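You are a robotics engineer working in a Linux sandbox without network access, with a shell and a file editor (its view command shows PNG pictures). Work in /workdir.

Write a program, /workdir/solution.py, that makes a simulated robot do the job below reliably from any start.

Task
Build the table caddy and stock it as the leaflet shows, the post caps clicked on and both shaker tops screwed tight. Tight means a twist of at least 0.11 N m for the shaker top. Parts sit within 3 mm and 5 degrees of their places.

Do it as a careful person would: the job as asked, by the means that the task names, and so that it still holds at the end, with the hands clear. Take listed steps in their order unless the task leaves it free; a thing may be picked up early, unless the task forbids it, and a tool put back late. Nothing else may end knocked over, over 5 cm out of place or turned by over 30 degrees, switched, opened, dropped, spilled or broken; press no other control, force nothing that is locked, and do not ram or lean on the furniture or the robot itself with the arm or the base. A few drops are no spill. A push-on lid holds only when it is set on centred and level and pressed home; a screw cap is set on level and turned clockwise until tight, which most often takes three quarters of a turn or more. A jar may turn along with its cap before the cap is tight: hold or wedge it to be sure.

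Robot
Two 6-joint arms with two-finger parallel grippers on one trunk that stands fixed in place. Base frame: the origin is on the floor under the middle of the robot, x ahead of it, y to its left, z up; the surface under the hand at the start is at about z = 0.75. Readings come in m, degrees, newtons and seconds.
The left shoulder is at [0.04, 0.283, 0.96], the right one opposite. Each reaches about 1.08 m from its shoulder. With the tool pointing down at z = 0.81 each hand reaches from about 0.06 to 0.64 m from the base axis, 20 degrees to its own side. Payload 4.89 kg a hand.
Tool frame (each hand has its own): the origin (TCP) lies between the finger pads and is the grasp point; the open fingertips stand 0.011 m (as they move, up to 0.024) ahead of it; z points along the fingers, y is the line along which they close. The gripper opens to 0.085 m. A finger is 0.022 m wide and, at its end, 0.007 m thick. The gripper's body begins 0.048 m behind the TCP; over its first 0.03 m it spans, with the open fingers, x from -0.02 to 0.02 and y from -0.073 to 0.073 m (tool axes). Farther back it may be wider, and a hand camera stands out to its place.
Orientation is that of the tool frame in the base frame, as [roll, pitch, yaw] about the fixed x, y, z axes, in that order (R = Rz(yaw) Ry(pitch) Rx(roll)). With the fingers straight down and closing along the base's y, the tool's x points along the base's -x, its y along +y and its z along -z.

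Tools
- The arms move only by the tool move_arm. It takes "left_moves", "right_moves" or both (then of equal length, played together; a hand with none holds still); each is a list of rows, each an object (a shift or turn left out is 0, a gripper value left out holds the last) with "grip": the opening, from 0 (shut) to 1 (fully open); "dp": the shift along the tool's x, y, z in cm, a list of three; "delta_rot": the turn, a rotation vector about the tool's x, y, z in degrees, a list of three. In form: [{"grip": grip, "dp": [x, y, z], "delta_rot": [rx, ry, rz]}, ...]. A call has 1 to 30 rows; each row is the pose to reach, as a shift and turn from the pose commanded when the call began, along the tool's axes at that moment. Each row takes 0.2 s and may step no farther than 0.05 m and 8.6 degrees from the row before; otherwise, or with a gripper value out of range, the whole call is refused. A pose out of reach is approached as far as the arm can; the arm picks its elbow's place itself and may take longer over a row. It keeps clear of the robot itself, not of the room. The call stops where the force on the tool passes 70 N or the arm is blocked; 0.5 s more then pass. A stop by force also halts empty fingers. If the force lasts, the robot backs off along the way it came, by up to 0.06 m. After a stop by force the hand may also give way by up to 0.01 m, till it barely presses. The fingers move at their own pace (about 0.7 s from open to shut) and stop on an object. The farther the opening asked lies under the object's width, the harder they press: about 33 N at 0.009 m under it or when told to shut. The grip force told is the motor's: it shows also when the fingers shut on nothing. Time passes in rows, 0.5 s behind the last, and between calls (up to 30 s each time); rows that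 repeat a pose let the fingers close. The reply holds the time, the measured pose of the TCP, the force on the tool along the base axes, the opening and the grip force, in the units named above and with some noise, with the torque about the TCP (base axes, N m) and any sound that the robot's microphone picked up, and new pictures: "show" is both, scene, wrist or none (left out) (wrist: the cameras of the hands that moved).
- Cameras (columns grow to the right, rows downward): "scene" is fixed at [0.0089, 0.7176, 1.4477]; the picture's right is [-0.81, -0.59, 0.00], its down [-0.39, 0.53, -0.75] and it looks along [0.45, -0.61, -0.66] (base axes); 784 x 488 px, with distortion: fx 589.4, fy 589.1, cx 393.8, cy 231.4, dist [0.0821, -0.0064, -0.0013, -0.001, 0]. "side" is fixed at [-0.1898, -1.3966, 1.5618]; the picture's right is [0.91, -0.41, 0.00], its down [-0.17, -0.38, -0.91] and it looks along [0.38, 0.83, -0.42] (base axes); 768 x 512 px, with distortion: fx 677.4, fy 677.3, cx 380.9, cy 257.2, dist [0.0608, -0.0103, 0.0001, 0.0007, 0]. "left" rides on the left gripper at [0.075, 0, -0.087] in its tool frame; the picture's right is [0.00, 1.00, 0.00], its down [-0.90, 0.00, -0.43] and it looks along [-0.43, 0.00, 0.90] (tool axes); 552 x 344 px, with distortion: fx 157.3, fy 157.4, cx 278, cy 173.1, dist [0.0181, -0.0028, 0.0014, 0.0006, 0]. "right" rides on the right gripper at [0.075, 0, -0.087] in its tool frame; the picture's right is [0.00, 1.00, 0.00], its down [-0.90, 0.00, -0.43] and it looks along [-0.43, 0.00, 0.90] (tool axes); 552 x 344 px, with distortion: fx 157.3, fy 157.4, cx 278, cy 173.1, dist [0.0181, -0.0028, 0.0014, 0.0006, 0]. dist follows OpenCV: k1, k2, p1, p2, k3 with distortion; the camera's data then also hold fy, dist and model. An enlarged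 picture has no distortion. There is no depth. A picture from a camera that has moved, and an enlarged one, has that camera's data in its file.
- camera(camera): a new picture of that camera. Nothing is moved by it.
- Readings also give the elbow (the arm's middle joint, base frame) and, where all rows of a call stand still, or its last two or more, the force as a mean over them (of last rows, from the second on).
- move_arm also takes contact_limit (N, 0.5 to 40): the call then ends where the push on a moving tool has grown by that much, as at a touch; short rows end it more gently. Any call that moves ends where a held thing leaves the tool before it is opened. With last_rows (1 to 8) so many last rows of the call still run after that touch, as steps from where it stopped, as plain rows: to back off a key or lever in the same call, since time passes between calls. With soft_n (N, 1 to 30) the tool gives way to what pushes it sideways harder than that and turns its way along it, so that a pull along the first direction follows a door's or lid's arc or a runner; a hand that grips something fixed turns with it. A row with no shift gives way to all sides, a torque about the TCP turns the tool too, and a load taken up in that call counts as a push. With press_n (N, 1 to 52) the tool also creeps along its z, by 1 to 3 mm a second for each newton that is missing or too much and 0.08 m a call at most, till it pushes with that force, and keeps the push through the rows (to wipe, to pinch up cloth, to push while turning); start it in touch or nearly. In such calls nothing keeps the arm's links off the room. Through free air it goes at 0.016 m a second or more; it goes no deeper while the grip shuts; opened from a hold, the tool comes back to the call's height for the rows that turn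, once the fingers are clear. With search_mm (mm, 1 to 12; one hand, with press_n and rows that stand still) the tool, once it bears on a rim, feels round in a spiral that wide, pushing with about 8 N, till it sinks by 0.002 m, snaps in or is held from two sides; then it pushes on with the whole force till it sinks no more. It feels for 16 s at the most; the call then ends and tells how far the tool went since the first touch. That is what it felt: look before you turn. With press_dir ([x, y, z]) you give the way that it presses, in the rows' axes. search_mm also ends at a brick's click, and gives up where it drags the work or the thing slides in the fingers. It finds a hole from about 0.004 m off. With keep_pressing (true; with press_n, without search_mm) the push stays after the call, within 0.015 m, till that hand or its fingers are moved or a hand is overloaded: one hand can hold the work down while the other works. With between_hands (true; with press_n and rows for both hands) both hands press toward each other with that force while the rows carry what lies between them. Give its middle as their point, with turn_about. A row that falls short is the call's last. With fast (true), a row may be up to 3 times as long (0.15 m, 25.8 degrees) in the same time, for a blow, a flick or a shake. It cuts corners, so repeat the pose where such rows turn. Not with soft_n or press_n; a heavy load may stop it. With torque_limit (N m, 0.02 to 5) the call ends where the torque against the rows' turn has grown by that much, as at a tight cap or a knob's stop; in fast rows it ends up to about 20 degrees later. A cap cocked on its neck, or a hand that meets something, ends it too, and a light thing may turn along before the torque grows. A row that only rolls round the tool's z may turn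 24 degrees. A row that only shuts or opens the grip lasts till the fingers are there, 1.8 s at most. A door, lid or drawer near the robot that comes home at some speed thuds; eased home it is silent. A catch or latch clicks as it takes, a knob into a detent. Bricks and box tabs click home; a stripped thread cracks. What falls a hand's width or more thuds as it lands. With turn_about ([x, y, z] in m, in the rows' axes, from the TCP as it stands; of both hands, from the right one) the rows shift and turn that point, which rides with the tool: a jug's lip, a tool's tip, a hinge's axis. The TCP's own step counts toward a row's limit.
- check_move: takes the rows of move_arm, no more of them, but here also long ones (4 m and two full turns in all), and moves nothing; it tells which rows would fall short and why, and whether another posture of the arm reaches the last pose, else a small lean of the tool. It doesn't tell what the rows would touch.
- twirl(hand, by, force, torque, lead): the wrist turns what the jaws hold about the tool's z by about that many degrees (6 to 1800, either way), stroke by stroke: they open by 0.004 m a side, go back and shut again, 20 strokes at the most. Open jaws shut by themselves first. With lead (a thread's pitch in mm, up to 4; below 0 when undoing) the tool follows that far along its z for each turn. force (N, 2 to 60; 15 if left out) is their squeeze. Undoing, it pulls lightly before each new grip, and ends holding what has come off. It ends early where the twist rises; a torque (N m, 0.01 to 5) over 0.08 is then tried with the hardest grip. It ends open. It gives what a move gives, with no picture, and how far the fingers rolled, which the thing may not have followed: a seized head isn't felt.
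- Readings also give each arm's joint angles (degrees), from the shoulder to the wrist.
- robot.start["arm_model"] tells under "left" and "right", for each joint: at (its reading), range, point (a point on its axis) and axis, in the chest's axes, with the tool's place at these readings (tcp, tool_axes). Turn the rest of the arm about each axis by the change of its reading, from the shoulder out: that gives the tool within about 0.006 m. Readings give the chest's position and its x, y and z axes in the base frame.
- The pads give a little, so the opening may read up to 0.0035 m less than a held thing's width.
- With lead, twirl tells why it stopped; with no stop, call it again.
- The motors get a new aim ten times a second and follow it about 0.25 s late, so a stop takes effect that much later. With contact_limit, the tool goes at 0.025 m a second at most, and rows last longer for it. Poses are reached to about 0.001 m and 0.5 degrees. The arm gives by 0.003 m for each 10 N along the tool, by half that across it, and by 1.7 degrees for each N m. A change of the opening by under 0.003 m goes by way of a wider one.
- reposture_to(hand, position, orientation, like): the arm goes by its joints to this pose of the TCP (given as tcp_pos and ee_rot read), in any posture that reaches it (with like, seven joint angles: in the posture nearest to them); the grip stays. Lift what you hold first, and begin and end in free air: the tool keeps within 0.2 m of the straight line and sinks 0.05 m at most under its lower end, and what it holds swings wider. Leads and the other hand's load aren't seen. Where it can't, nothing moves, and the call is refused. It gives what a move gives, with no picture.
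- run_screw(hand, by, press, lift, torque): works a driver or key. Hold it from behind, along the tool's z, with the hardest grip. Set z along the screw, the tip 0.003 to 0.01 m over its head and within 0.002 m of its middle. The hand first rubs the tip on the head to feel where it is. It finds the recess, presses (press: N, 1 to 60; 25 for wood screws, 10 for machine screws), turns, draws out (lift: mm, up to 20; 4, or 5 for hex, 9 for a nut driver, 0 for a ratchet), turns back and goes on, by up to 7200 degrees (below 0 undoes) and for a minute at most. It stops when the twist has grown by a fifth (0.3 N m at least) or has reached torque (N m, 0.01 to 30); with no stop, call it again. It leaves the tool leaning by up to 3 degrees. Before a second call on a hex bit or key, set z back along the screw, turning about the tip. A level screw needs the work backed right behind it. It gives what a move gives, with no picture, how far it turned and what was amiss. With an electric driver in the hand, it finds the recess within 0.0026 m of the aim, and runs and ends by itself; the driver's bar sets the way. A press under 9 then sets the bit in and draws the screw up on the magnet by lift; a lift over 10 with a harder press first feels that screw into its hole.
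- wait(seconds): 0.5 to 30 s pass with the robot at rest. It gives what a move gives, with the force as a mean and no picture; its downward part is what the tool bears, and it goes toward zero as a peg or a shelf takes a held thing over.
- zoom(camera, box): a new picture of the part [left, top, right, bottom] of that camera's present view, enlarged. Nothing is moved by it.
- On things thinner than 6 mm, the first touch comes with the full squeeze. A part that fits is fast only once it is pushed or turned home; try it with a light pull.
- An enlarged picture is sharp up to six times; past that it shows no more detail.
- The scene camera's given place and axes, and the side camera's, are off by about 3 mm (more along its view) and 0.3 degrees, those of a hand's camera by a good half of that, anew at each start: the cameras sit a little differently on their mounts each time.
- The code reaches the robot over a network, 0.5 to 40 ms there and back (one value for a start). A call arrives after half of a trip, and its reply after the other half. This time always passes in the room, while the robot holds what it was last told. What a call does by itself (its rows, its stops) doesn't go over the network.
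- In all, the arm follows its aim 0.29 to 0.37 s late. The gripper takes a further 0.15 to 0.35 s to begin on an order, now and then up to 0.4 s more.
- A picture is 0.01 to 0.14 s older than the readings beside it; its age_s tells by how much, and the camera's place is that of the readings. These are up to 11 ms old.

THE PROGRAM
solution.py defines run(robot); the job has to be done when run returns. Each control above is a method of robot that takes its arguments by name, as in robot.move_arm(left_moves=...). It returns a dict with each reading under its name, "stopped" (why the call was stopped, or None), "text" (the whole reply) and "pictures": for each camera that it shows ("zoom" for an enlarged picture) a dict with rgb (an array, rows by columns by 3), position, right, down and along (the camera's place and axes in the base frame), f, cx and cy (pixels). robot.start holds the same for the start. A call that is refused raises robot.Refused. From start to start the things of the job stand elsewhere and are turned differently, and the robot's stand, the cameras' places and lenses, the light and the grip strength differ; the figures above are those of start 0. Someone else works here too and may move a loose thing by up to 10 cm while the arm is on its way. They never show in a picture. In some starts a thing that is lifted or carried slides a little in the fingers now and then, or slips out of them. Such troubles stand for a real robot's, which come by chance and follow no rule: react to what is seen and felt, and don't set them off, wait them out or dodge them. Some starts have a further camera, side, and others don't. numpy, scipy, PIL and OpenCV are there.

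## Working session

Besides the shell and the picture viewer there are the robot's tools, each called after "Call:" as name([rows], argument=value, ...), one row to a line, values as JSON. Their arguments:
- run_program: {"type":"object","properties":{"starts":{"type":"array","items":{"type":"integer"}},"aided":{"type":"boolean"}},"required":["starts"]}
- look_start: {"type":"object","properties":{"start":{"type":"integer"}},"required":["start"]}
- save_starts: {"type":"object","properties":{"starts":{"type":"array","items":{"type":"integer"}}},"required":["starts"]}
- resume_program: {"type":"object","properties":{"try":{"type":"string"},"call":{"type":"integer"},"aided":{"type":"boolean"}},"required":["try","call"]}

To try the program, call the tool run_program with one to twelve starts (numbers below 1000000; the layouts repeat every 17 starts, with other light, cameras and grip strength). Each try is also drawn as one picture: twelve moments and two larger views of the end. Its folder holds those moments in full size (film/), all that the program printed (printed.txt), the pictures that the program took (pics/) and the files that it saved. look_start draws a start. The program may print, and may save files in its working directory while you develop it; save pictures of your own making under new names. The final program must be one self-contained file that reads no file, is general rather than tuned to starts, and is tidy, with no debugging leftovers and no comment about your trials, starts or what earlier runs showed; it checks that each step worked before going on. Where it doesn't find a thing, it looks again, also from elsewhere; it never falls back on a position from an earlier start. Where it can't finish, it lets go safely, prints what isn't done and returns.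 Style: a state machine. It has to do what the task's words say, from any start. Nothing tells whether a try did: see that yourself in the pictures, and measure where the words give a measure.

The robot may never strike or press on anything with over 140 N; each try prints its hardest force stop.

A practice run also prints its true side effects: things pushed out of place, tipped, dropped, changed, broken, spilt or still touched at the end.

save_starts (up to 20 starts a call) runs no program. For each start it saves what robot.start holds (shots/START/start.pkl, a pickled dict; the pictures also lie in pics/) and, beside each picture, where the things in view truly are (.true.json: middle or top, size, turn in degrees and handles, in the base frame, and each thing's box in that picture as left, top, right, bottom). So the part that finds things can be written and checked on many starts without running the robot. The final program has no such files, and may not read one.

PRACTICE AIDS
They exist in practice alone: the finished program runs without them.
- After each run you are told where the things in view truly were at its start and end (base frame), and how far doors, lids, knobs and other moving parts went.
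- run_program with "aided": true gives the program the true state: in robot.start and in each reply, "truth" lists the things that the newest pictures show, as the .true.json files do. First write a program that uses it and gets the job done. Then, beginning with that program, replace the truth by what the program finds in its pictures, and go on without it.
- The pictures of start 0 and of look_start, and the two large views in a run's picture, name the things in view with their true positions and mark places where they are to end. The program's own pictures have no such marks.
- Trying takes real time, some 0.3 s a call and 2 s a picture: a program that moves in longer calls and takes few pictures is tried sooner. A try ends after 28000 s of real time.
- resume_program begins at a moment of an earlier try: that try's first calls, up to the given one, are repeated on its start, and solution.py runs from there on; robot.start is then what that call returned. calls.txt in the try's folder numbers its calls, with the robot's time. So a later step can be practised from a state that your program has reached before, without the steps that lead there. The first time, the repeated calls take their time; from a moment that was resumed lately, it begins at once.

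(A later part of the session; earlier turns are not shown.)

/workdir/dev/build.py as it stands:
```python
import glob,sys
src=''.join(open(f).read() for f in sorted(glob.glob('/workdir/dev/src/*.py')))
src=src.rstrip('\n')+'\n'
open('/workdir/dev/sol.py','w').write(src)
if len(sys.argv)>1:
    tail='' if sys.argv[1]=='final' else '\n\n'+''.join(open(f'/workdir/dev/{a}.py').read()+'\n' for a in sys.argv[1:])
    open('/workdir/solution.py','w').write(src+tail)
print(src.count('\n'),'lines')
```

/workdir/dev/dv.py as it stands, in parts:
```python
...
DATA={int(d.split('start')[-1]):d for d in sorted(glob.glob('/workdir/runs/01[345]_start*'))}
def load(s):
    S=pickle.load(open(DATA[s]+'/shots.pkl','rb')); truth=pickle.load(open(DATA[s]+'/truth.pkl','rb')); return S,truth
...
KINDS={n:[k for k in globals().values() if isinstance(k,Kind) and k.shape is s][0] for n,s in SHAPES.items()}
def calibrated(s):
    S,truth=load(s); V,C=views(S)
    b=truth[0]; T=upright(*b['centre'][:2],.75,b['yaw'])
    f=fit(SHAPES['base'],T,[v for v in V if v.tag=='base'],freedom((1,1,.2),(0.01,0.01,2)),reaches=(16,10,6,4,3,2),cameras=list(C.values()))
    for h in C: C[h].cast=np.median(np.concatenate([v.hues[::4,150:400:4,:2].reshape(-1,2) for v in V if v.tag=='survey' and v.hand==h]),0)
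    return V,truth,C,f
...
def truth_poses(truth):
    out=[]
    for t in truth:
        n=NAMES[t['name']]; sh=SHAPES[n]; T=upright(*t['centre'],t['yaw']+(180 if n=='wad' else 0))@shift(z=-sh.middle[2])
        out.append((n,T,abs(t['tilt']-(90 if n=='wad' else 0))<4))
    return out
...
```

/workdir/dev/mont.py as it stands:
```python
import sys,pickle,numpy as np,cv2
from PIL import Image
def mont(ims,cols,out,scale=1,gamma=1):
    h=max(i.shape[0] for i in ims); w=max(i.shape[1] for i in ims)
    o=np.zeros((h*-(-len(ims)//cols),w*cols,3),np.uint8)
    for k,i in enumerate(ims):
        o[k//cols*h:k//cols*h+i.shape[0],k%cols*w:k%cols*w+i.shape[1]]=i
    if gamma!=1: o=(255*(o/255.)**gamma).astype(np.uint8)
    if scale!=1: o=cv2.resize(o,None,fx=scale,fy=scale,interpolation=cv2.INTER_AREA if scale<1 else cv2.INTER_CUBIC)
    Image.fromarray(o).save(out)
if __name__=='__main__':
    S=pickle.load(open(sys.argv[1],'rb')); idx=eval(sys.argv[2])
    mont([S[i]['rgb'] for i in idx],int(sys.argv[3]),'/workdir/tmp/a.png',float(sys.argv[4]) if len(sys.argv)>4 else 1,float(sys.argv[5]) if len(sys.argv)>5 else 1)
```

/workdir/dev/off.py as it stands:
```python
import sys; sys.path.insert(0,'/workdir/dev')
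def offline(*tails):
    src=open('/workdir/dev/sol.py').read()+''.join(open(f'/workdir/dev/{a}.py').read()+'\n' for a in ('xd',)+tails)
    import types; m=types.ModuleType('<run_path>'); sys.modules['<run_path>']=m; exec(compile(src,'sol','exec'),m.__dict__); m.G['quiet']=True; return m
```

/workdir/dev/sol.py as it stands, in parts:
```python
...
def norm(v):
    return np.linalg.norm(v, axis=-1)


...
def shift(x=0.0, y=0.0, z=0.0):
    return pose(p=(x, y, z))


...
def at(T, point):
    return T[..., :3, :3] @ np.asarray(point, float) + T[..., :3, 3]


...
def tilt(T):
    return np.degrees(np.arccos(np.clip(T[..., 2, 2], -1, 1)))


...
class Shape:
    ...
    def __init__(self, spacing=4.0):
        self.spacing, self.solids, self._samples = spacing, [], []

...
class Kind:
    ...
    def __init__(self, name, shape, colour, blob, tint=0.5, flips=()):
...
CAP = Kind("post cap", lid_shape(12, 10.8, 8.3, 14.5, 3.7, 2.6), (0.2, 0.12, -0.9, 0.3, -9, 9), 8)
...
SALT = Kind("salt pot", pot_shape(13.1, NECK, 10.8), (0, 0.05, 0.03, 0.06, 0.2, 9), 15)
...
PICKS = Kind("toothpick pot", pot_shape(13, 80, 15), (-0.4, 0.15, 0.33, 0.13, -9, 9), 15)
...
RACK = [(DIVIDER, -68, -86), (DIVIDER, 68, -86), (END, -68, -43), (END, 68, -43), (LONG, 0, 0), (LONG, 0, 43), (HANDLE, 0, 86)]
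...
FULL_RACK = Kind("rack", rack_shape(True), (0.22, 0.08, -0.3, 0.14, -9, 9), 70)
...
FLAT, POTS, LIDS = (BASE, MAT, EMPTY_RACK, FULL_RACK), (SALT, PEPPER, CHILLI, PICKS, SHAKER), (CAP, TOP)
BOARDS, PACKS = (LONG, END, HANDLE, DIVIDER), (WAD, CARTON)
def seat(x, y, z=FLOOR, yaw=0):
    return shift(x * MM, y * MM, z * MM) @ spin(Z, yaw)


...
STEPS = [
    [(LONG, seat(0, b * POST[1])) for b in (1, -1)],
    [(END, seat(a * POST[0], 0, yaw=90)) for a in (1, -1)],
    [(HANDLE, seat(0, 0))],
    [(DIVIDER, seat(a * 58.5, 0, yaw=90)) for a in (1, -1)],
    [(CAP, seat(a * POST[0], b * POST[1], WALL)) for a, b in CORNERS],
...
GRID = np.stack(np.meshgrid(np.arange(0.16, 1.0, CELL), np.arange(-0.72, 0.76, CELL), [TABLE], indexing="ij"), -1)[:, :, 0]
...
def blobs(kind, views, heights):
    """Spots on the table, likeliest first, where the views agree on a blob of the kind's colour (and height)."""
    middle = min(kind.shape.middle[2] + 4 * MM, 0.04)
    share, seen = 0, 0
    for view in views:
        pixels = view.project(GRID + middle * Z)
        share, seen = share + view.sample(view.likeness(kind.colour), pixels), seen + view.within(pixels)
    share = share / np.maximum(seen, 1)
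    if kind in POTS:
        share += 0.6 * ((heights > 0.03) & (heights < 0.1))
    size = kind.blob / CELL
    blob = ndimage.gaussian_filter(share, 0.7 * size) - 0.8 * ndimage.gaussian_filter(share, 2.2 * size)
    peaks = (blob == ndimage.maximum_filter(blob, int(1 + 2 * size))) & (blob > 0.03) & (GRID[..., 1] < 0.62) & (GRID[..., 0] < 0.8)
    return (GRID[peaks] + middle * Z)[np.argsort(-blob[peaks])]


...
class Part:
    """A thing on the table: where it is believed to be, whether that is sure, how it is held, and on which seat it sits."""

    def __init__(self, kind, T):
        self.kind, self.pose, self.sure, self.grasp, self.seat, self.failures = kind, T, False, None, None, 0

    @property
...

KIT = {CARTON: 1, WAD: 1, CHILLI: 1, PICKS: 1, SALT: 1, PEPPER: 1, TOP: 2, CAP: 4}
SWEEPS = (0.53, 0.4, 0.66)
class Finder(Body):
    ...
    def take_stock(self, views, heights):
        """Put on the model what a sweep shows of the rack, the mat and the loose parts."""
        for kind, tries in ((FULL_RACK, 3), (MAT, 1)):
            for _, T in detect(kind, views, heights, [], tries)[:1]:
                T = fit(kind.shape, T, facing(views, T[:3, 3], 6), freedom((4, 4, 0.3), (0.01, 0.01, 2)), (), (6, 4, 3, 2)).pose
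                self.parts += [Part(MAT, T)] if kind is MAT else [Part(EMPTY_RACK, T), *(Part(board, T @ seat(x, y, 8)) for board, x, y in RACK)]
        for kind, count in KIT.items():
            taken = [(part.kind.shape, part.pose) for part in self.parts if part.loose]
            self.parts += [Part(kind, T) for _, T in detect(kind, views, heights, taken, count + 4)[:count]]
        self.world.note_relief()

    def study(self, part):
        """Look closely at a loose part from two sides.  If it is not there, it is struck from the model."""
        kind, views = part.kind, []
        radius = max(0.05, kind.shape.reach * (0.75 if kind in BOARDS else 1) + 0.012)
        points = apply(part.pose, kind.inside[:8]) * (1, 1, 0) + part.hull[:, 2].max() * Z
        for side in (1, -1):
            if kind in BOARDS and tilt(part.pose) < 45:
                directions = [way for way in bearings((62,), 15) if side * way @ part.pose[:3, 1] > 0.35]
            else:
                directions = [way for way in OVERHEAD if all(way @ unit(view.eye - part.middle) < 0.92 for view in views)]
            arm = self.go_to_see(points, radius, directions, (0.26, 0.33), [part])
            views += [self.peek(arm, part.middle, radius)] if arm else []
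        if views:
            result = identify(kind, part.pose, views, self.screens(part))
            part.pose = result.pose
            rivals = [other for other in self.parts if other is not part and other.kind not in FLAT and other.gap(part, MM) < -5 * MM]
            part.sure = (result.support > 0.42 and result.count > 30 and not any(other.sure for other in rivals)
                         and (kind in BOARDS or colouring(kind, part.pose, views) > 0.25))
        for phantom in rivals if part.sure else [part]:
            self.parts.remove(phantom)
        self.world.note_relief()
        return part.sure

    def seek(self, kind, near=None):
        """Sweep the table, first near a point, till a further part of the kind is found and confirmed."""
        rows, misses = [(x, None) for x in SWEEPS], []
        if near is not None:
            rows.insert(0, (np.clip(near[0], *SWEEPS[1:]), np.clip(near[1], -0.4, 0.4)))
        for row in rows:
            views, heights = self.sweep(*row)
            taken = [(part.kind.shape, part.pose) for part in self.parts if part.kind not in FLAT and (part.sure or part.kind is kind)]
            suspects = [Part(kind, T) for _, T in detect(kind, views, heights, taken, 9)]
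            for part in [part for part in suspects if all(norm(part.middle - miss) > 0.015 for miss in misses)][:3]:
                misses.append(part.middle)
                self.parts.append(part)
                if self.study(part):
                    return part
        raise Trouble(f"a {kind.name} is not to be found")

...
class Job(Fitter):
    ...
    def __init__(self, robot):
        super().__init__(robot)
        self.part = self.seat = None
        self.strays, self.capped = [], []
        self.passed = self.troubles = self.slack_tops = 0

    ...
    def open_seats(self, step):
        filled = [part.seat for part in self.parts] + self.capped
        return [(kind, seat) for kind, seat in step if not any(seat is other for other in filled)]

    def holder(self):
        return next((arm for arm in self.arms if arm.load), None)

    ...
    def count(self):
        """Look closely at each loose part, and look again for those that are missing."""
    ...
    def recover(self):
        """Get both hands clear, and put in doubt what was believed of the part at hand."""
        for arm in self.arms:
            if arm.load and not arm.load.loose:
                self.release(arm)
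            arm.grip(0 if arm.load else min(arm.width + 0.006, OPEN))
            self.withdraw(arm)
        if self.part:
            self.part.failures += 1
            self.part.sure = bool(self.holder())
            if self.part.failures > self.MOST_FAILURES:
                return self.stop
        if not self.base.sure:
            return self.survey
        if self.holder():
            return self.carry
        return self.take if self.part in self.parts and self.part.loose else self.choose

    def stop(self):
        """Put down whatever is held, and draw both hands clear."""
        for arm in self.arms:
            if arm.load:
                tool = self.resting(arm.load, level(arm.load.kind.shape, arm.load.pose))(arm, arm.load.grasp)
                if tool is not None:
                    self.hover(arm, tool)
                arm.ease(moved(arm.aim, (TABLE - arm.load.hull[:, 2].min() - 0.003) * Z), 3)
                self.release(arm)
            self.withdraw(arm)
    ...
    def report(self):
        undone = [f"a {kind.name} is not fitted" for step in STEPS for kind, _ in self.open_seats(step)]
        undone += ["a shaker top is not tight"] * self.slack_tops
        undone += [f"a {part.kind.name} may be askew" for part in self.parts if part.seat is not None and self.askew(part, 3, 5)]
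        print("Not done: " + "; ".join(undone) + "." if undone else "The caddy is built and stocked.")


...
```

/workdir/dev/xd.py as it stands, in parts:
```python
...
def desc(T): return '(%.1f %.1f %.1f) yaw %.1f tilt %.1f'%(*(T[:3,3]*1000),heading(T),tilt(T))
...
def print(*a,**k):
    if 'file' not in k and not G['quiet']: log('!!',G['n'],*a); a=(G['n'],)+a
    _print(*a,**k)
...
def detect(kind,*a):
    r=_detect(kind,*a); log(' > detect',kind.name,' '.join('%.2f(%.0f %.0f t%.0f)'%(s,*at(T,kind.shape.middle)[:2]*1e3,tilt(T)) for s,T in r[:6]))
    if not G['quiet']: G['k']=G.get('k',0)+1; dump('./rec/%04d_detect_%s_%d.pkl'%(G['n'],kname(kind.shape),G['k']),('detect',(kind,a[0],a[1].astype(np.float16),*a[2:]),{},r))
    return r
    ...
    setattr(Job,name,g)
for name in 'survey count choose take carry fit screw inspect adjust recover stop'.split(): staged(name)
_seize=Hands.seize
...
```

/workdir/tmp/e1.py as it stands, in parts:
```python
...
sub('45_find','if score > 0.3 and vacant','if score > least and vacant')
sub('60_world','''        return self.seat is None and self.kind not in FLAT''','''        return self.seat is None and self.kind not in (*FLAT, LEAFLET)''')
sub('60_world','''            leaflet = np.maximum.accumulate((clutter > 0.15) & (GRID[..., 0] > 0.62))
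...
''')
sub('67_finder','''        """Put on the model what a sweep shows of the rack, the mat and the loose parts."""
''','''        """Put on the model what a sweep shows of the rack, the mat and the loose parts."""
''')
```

```bash
cd /workdir && cat > dev/ed.py <<'E'
def _p(f): return '/workdir/dev/src/'+f+('' if f.endswith('.py') else '.py')
def sub(f,a,b):
    s=open(_p(f)).read(); assert s.count(a)==1,(f,a,s.count(a)); open(_p(f),'w').write(s.replace(a,b))
def cut(f,a,b,new):
    s=open(_p(f)).read(); i=s.index(a); j=s.index(b,i) if b else len(s); open(_p(f),'w').write(s[:i]+new+s[j:])
E
cp -r dev/src dev/old/src_044 && python3 tmp/e1.py && cat > tmp/e2.py <<'E'
import sys; sys.path.insert(0,'dev'); from ed import *
sub('67_finder','''        """Put on the model what a sweep shows of the rack, the mat and the loose parts."""
''','''        """Put on the model what a sweep shows of the leaflet, the rack, the mat and the loose parts."""
        self.parts += [Part(LEAFLET, T, sure=True) for T in find_leaflet(self.world.heights)]
''')
sub('67_finder','for part in self.parts if part.loose]\n            self.parts +=','for part in self.parts if part.kind not in FLAT]\n            self.parts +=')
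sub('60_world','''    def __init__(self, kind, T):
        self.kind, self.pose, self.sure, self.grasp, self.seat, self.failures = kind, T, False, None, None, 0
''','''    def __init__(self, kind, T, sure=False):
        self.kind, self.pose, self.sure, self.support = kind, T, sure, 0.0
        self.grasp, self.seat, self.failures = None, None, 0
''')
sub('67_finder','            part.pose = result.pose\n            rivals','            part.pose, part.support = result.pose, result.support\n            rivals')
sub('67_finder','detect(kind, views, heights, taken, 9)]','detect(kind, views, heights, taken, 12, least=0.1)]')
sub('90_job','self.strays, self.capped = [], []','self.strays, self.capped, self.doubted = [], [], []')
sub('90_job','''        if self.holder():
            return self.carry
        return self.take if self.part in self.parts and self.part.loose else self.choose
''','''        if self.holder():
            return self.carry
        if self.part not in self.parts or not self.part.loose:
            return self.choose
        eludes = self.part.failures > 2 and self.part.grasp is None and self.part.kind in KIT
        return self.doubt if eludes and self.part not in self.doubted else self.take

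    def doubt(self):
        """A part that keeps eluding the hand may be something else: if one more of its kind is found, the less likely one goes."""
        self.doubted.append(self.part)
        self.parts.remove(min(self.seek(self.part.kind), self.part, key=lambda part: part.support))
        return self.choose
''')
sub('90_job','''        undone = [f"a {kind.name} is not fitted" for step in STEPS for kind, _ in self.open_seats(step)]
        undone += ["a shaker top is not tight"] * self.slack_tops
        undone += [f"a {part.kind.name} may be askew" for''','''        undone = [f"one {kind.name} is not fitted" for step in STEPS for kind, _ in self.open_seats(step)]
        undone += ["one shaker top is not tight"] * self.slack_tops
        undone += [f"one {part.kind.name} may be askew" for''')
E
python3 tmp/e2.py && sed -i "s/inspect adjust recover stop/inspect adjust recover doubt stop/" dev/xd.py && python3 dev/build.py && cat > tmp/t5.py <<'E'
import sys; sys.path.insert(0,'dev')
from dv import *
R=pickle.load(open('tmp/reliefs.pkl','rb'))
for s,h in R.items():
    t=time.time(); L=find_leaflet(h)
    print(s%17,[(desc(T@shift(-.075))) for T in L],'%.2f'%(time.time()-t))
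print(find_leaflet(np.zeros(GRID.shape[:2])))
E
python3 tmp/t5.py
```

```text
2215 lines
0 ['(618.7 66.4 750.0) yaw -2.00 tilt 31.00'] 0.01
1 ['(623.9 49.1 750.0) yaw -1.00 tilt 31.00'] 0.01
2 ['(721.8 187.1 750.0) yaw -4.00 tilt 31.00'] 0.01
3 ['(683.9 14.5 750.0) yaw 12.00 tilt 31.00'] 0.01
4 ['(736.1 83.5 750.0) yaw -6.00 tilt 31.00'] 0.01
5 ['(714.2 7.5 750.0) yaw -1.00 tilt 31.00'] 0.01
6 ['(693.2 117.9 750.0) yaw -11.00 tilt 31.00'] 0.01
7 ['(710.4 -4.3 750.0) yaw -6.00 tilt 31.00'] 0.01
8 ['(665.0 154.0 750.0) yaw 0.00 tilt 31.00'] 0.01
9 ['(640.3 87.6 750.0) yaw 3.00 tilt 31.00'] 0.01
10 ['(743.8 -34.0 750.0) yaw -4.00 tilt 31.00'] 0.01
11 ['(742.0 164.0 750.0) yaw 0.00 tilt 31.00'] 0.01
12 ['(716.7 26.6 750.0) yaw 5.00 tilt 31.00'] 0.01
13 ['(784.3 103.2 750.0) yaw 3.00 tilt 31.00'] 0.01
14 ['(802.8 116.9 750.0) yaw -9.00 tilt 31.00'] 0.01
15 ['(725.4 48.4 750.0) yaw -6.00 tilt 31.00'] 0.01
16 ['(644.8 137.2 750.0) yaw 6.00 tilt 31.00'] 0.01
[]
```

```bash
cd /workdir && cat > tmp/t6.py <<'E'
import sys; sys.path.insert(0,'dev')
from dv import *
R=pickle.load(open('tmp/reliefs.pkl','rb'))
for s in sorted(DATA)[int(sys.argv[1])::2]:
    V,truth,C,f=calibrated(s); SV=[v for v in V if v.tag=='survey']; h=R[s]; t0=time.time()
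    parts=[(LEAFLET,T) for T in find_leaflet(h)]
    T=detect(FULL_RACK,SV,h,[],3)[0][1]; parts+=[(b,T@seat(x,y,8)) for b,x,y in RACK]
    TP=[(KINDS[n],at(T,KINDS[n].shape.middle)) for n,T,ok in truth_poses(truth)]; out=[]
    for kind,count in KIT.items():
        d=detect(kind,SV,h,[(k.shape,T) for k,T in parts],count+int(sys.argv[2]),least=0)
        parts+=[(kind,T) for sc,T in d[:count] if sc>.3]
        tr=[p for k,p in TP if k is kind]
        o=[]
        for sc,T in d[:count+1]:
            m=at(T,kind.shape.middle); hit=any(norm((m-p)[:2])<.015 for p in tr)
            o.append('%.2f%s%s'%(sc,'*' if hit else '(%.0f,%.0f)'%tuple(m[:2]*1e3) if kind is not CAP else '',' t%.0f'%tilt(T) if tilt(T)>10 else ''))
        miss=[p for p in tr if not any(norm((at(T,kind.shape.middle)-p)[:2])<.015 for sc,T in d[:count] if sc>.3)]
        out.append(kind.name.split()[-1 if kind in LIDS+PACKS else 0]+' '+' '.join(o)+(' MISS%s'%(miss[0][:2]*1e3).round() if miss else ''))
    print(s%17,' | '.join(out),'%.0fs'%(time.time()-t0),flush=True)
E
(python3 tmp/t6.py 0 6 > tmp/o0.txt & python3 tmp/t6.py 1 6 > tmp/o1.txt; wait); sort -n tmp/o0.txt tmp/o1.txt
```

```text
0 carton 1.07* 0.64(635,-63) t45 | wad 1.10* 0.58(608,-254) | chilli 1.02* 0.68(353,69) | toothpick 0.87* 0.69(354,69) | salt 0.99* 0.30(611,-220) t39 | pepper 0.54* 0.25(155,-529) | top 1.14(314,-281) t177 0.89(313,-20) t171 0.59(733,358) t70 | cap 1.19* 1.17* 1.14 1.11 0.25 t93 45s
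1 carton 0.90* 0.65(642,-77) t55 | wad 1.18* 0.59(236,-364) | chilli 1.04* 0.69(409,165) | toothpick 0.78* 0.68(409,165) | salt 1.06* 0.75(385,-339) | pepper 0.73* 0.29(161,-526) t56 | top 1.16(341,-440) t179 1.10(296,-255) t177 0.52(682,378) t77 | cap 1.22 1.17* 1.12* 1.11 0.62 44s
2 carton 0.96* | wad 1.08* 0.63(237,-192) t37 | chilli 0.87* 0.71(407,-290) | toothpick 0.71(406,-290) 0.68* MISS[687. -82.] | salt 0.29(415,-202) t21 0.21(449,223) MISS[ 407. -290.] | pepper 0.38* t15 0.12(177,-525) t37 | top 1.14(442,219) t180 1.12(411,-202) t174 0.58(633,-499) t79 | cap 1.15* 1.14 1.14* 0.96 0.11 t105 42s
3 carton 1.08* 0.59(729,-96) t85 | wad 1.08* 0.60(241,-292) t37 | chilli 0.95* t11 0.66(349,19) | toothpick 0.74* 0.65(348,19) | salt 0.98* 0.32(667,-319) t71 | pepper 0.64* 0.12(159,-525) t53 | top 1.19(539,-424) t179 1.14(518,-208) t167 0.61(585,-604) t85 | cap 1.17 1.14* 1.13 1.08* 0.20 42s
4 carton 1.10* 0.59(743,-38) t77 | wad 1.10* 0.60(237,-212) t38 | chilli 0.98* 0.67(414,-420) | toothpick 0.85* 0.64(461,-35) | salt 0.97* 0.69(523,-174) | pepper 0.69* 0.13(156,-526) t54 | top 1.11(567,-441) t180 1.06(509,-290) t174 0.55(643,-447) t79 | cap 1.20 1.19 1.15* 1.13* 0.19 35s
5 carton 1.13* | wad 0.97* 0.65(526,-718) t39 | chilli 1.05* 0.72(559,-398) | toothpick 0.75* 0.69(560,-397) | salt 1.10* 0.73(400,-415) | pepper 0.68* 0.19(162,529) t80 | top 1.12(408,-39) t179 1.04(624,-233) t176 0.59(633,-604) t79 | cap 1.20 1.17* 1.04* 0.75 t95 0.19 t73 35s
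6 carton 1.12* | wad 1.08* 0.59(655,-255) | chilli 1.01* 0.62(575,-231) | toothpick 0.78* 0.60(470,-376) | salt 0.92* 0.38(502,-326) t44 | pepper 0.23(159,-529) 0.20(510,-350) t12 MISS[ 502. -326.] | top 0.95(370,-343) t180 0.88(322,-197) t169 0.48(740,406) t72 | cap 1.21* 1.20 1.17* 1.15 0.25 t85 36s
7 carton 1.10* 0.51(713,-128) t56 | wad 1.05* 0.61(241,213) t37 | chilli 1.10* 0.73(567,-203) | toothpick 0.74* 0.71(724,588) t63 | salt 1.13* 0.72(441,-164) | pepper 0.70* 0.19(165,523) t57 | top 1.14(536,-459) 1.10(517,-292) t175 0.59(641,-541) t78 | cap 1.20* 1.19 1.19 1.15* t10 0.76 t20 35s
8 carton 1.02* 0.60(678,28) t57 | wad 1.06* 0.60(238,-213) t38 | chilli 1.03* 0.78(625,205) | toothpick 0.78* 0.72(625,205) | salt 1.15* 0.57(519,-322) | pepper 0.54* 0.14(155,-528) | top 1.11(400,73) t179 1.10(429,-93) t179 0.53(761,476) t67 | cap 1.20* 1.03 1.03* 1.02 38s
9 carton 0.79* 0.59(664,-39) t57 | wad 1.16* 0.59(235,-433) | chilli 1.07* 0.75(529,-332) | toothpick 0.78* 0.69(529,-332) | salt 1.13* 0.64(449,-335) | pepper 0.60* 0.19(155,-528) | top 1.21(544,-220) t179 1.08(303,96) t177 0.61(728,441) t69 | cap 1.21* 1.17 1.15* 1.00 0.39 t84 38s
10 carton 1.07* 0.54(750,-152) t80 | wad 0.99* 0.61(238,-213) t38 | chilli 0.99* 0.69(623,-340) | toothpick 0.74(718,572) t61 0.74* MISS[ 546. -341.] | salt 1.04* 0.74(401,-216) | pepper 0.68* 0.14(153,-529) | top 1.10(500,-542) 1.00(478,-215) t172 0.56(633,-702) t77 | cap 1.22* 1.20 1.15 t13 1.13* 0.58 t20 40s
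11 carton 0.91* 0.52(762,24) t89 | wad 1.04* 0.59(239,211) t37 | chilli 0.82* 0.65(515,-14) t22 | toothpick 0.76* 0.62(515,-13) t22 | salt 1.10* t23 0.51(413,-126) | pepper 0.47* 0.14(161,-525) t53 | top 1.19(595,-344) t179 1.07(460,-294) 0.58(633,-553) t79 | cap 1.22* 1.22* 1.16 1.08 0.12 40s
12 carton 1.11* | wad 1.08* 0.61(237,-366) t36 | chilli 1.01* 0.66(484,-10) | toothpick 0.74(725,588) t63 0.74* MISS[ 547. -297.] | salt 1.08* 0.62(471,-178) | pepper 0.61* 0.11(162,-526) | top 1.08(529,-400) t171 1.08(475,-374) t174 0.56(640,-547) t78 | cap 1.20 1.15 1.12* 0.97* t23 0.75 t27 43s
13 carton 0.94* | wad 0.84* 0.61(535,-722) t69 | chilli 0.92* t16 0.68(463,108) | toothpick 0.82* 0.65(463,108) | salt 1.00* 0.55(538,-203) | pepper 0.54* 0.13(182,-519) t39 | top 1.07(483,-7) t180 1.04(532,-97) t177 0.57(685,-551) t73 | cap 1.22 1.21* 1.20 1.16* 0.18 41s
14 carton 0.94* t87 0.37(655,-345) t69 | wad 1.13* 0.62(235,-279) t37 | chilli 1.01* 0.72(435,14) | toothpick 0.77* 0.69(435,15) | salt 1.05* 0.61(448,-136) | pepper 0.50* 0.20(158,-528) | top 1.14(602,-50) t175 1.08(427,-262) t171 0.36(698,-403) t85 | cap 1.17* 1.17* 1.16 0.85 t113 0.27 t85 46s
15 carton 1.08* | wad 1.09* 0.59(235,-265) t37 | chilli 1.07* 0.77(665,176) | toothpick 0.82* 0.72(664,177) | salt 1.18* 0.28(710,-290) t44 | pepper 0.54* 0.14(162,528) | top 1.15(629,-376) t180 1.10(400,16) t179 0.60(633,-604) t79 | cap 1.20* 1.19 1.10* t11 0.99 t15 0.09 44s
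16 carton 1.08* 0.61(676,11) t48 | wad 1.11* 0.60(606,-240) | chilli 1.07* 0.69(398,-159) | toothpick 0.66(398,-159) 0.58* t36 MISS[ 566. -302.] | salt 0.29(607,-208) 0.24(326,-254) t19 MISS[ 399. -160.] | pepper 0.52* 0.14(164,528) t78 | top 1.15(377,-377) t179 1.08(327,-259) t178 0.58(716,496) t70 | cap 1.20* 1.10* 1.09 1.05 0.28 43s
```

```bash
cd /workdir && cat > tmp/e2.py <<'E'
import sys; sys.path.insert(0,'dev'); from ed import *
sub('67_finder','CHILLI: 1, PICKS: 1, SALT: 1,','CHILLI: 1, SALT: 1, PICKS: 1,')
sub('45_find','''& (blob > 0.03) & (GRID[..., 1] < 0.62) & (GRID[..., 0] < 0.8)''','''& (blob > 0.03) & (GRID[..., 1] < 0.62) & (np.abs(GRID[..., 0] - 0.5) < 0.3)''')
sub('67_finder','taken, count + 4)','taken, count + 6)')
E
python3 tmp/e2.py && python3 dev/build.py xd && timeout 500 python3 dev/fake.py "[6]" | tail -3
```

```text
2215 lines
The caddy is built and stocked.
6 long:l3 long:l4 end:l3 end:l3 hand:l3 divi:l4 divi:l3 post:r3 post:r3 post:r3 post:r3 salt:r4 chil:r4 pepp:r4 toot:r4 shak:r4 arc120 shak:r4 arc120 suga:r5 napk:r5 | 815s sim, 169 zooms, 37 cpu
```

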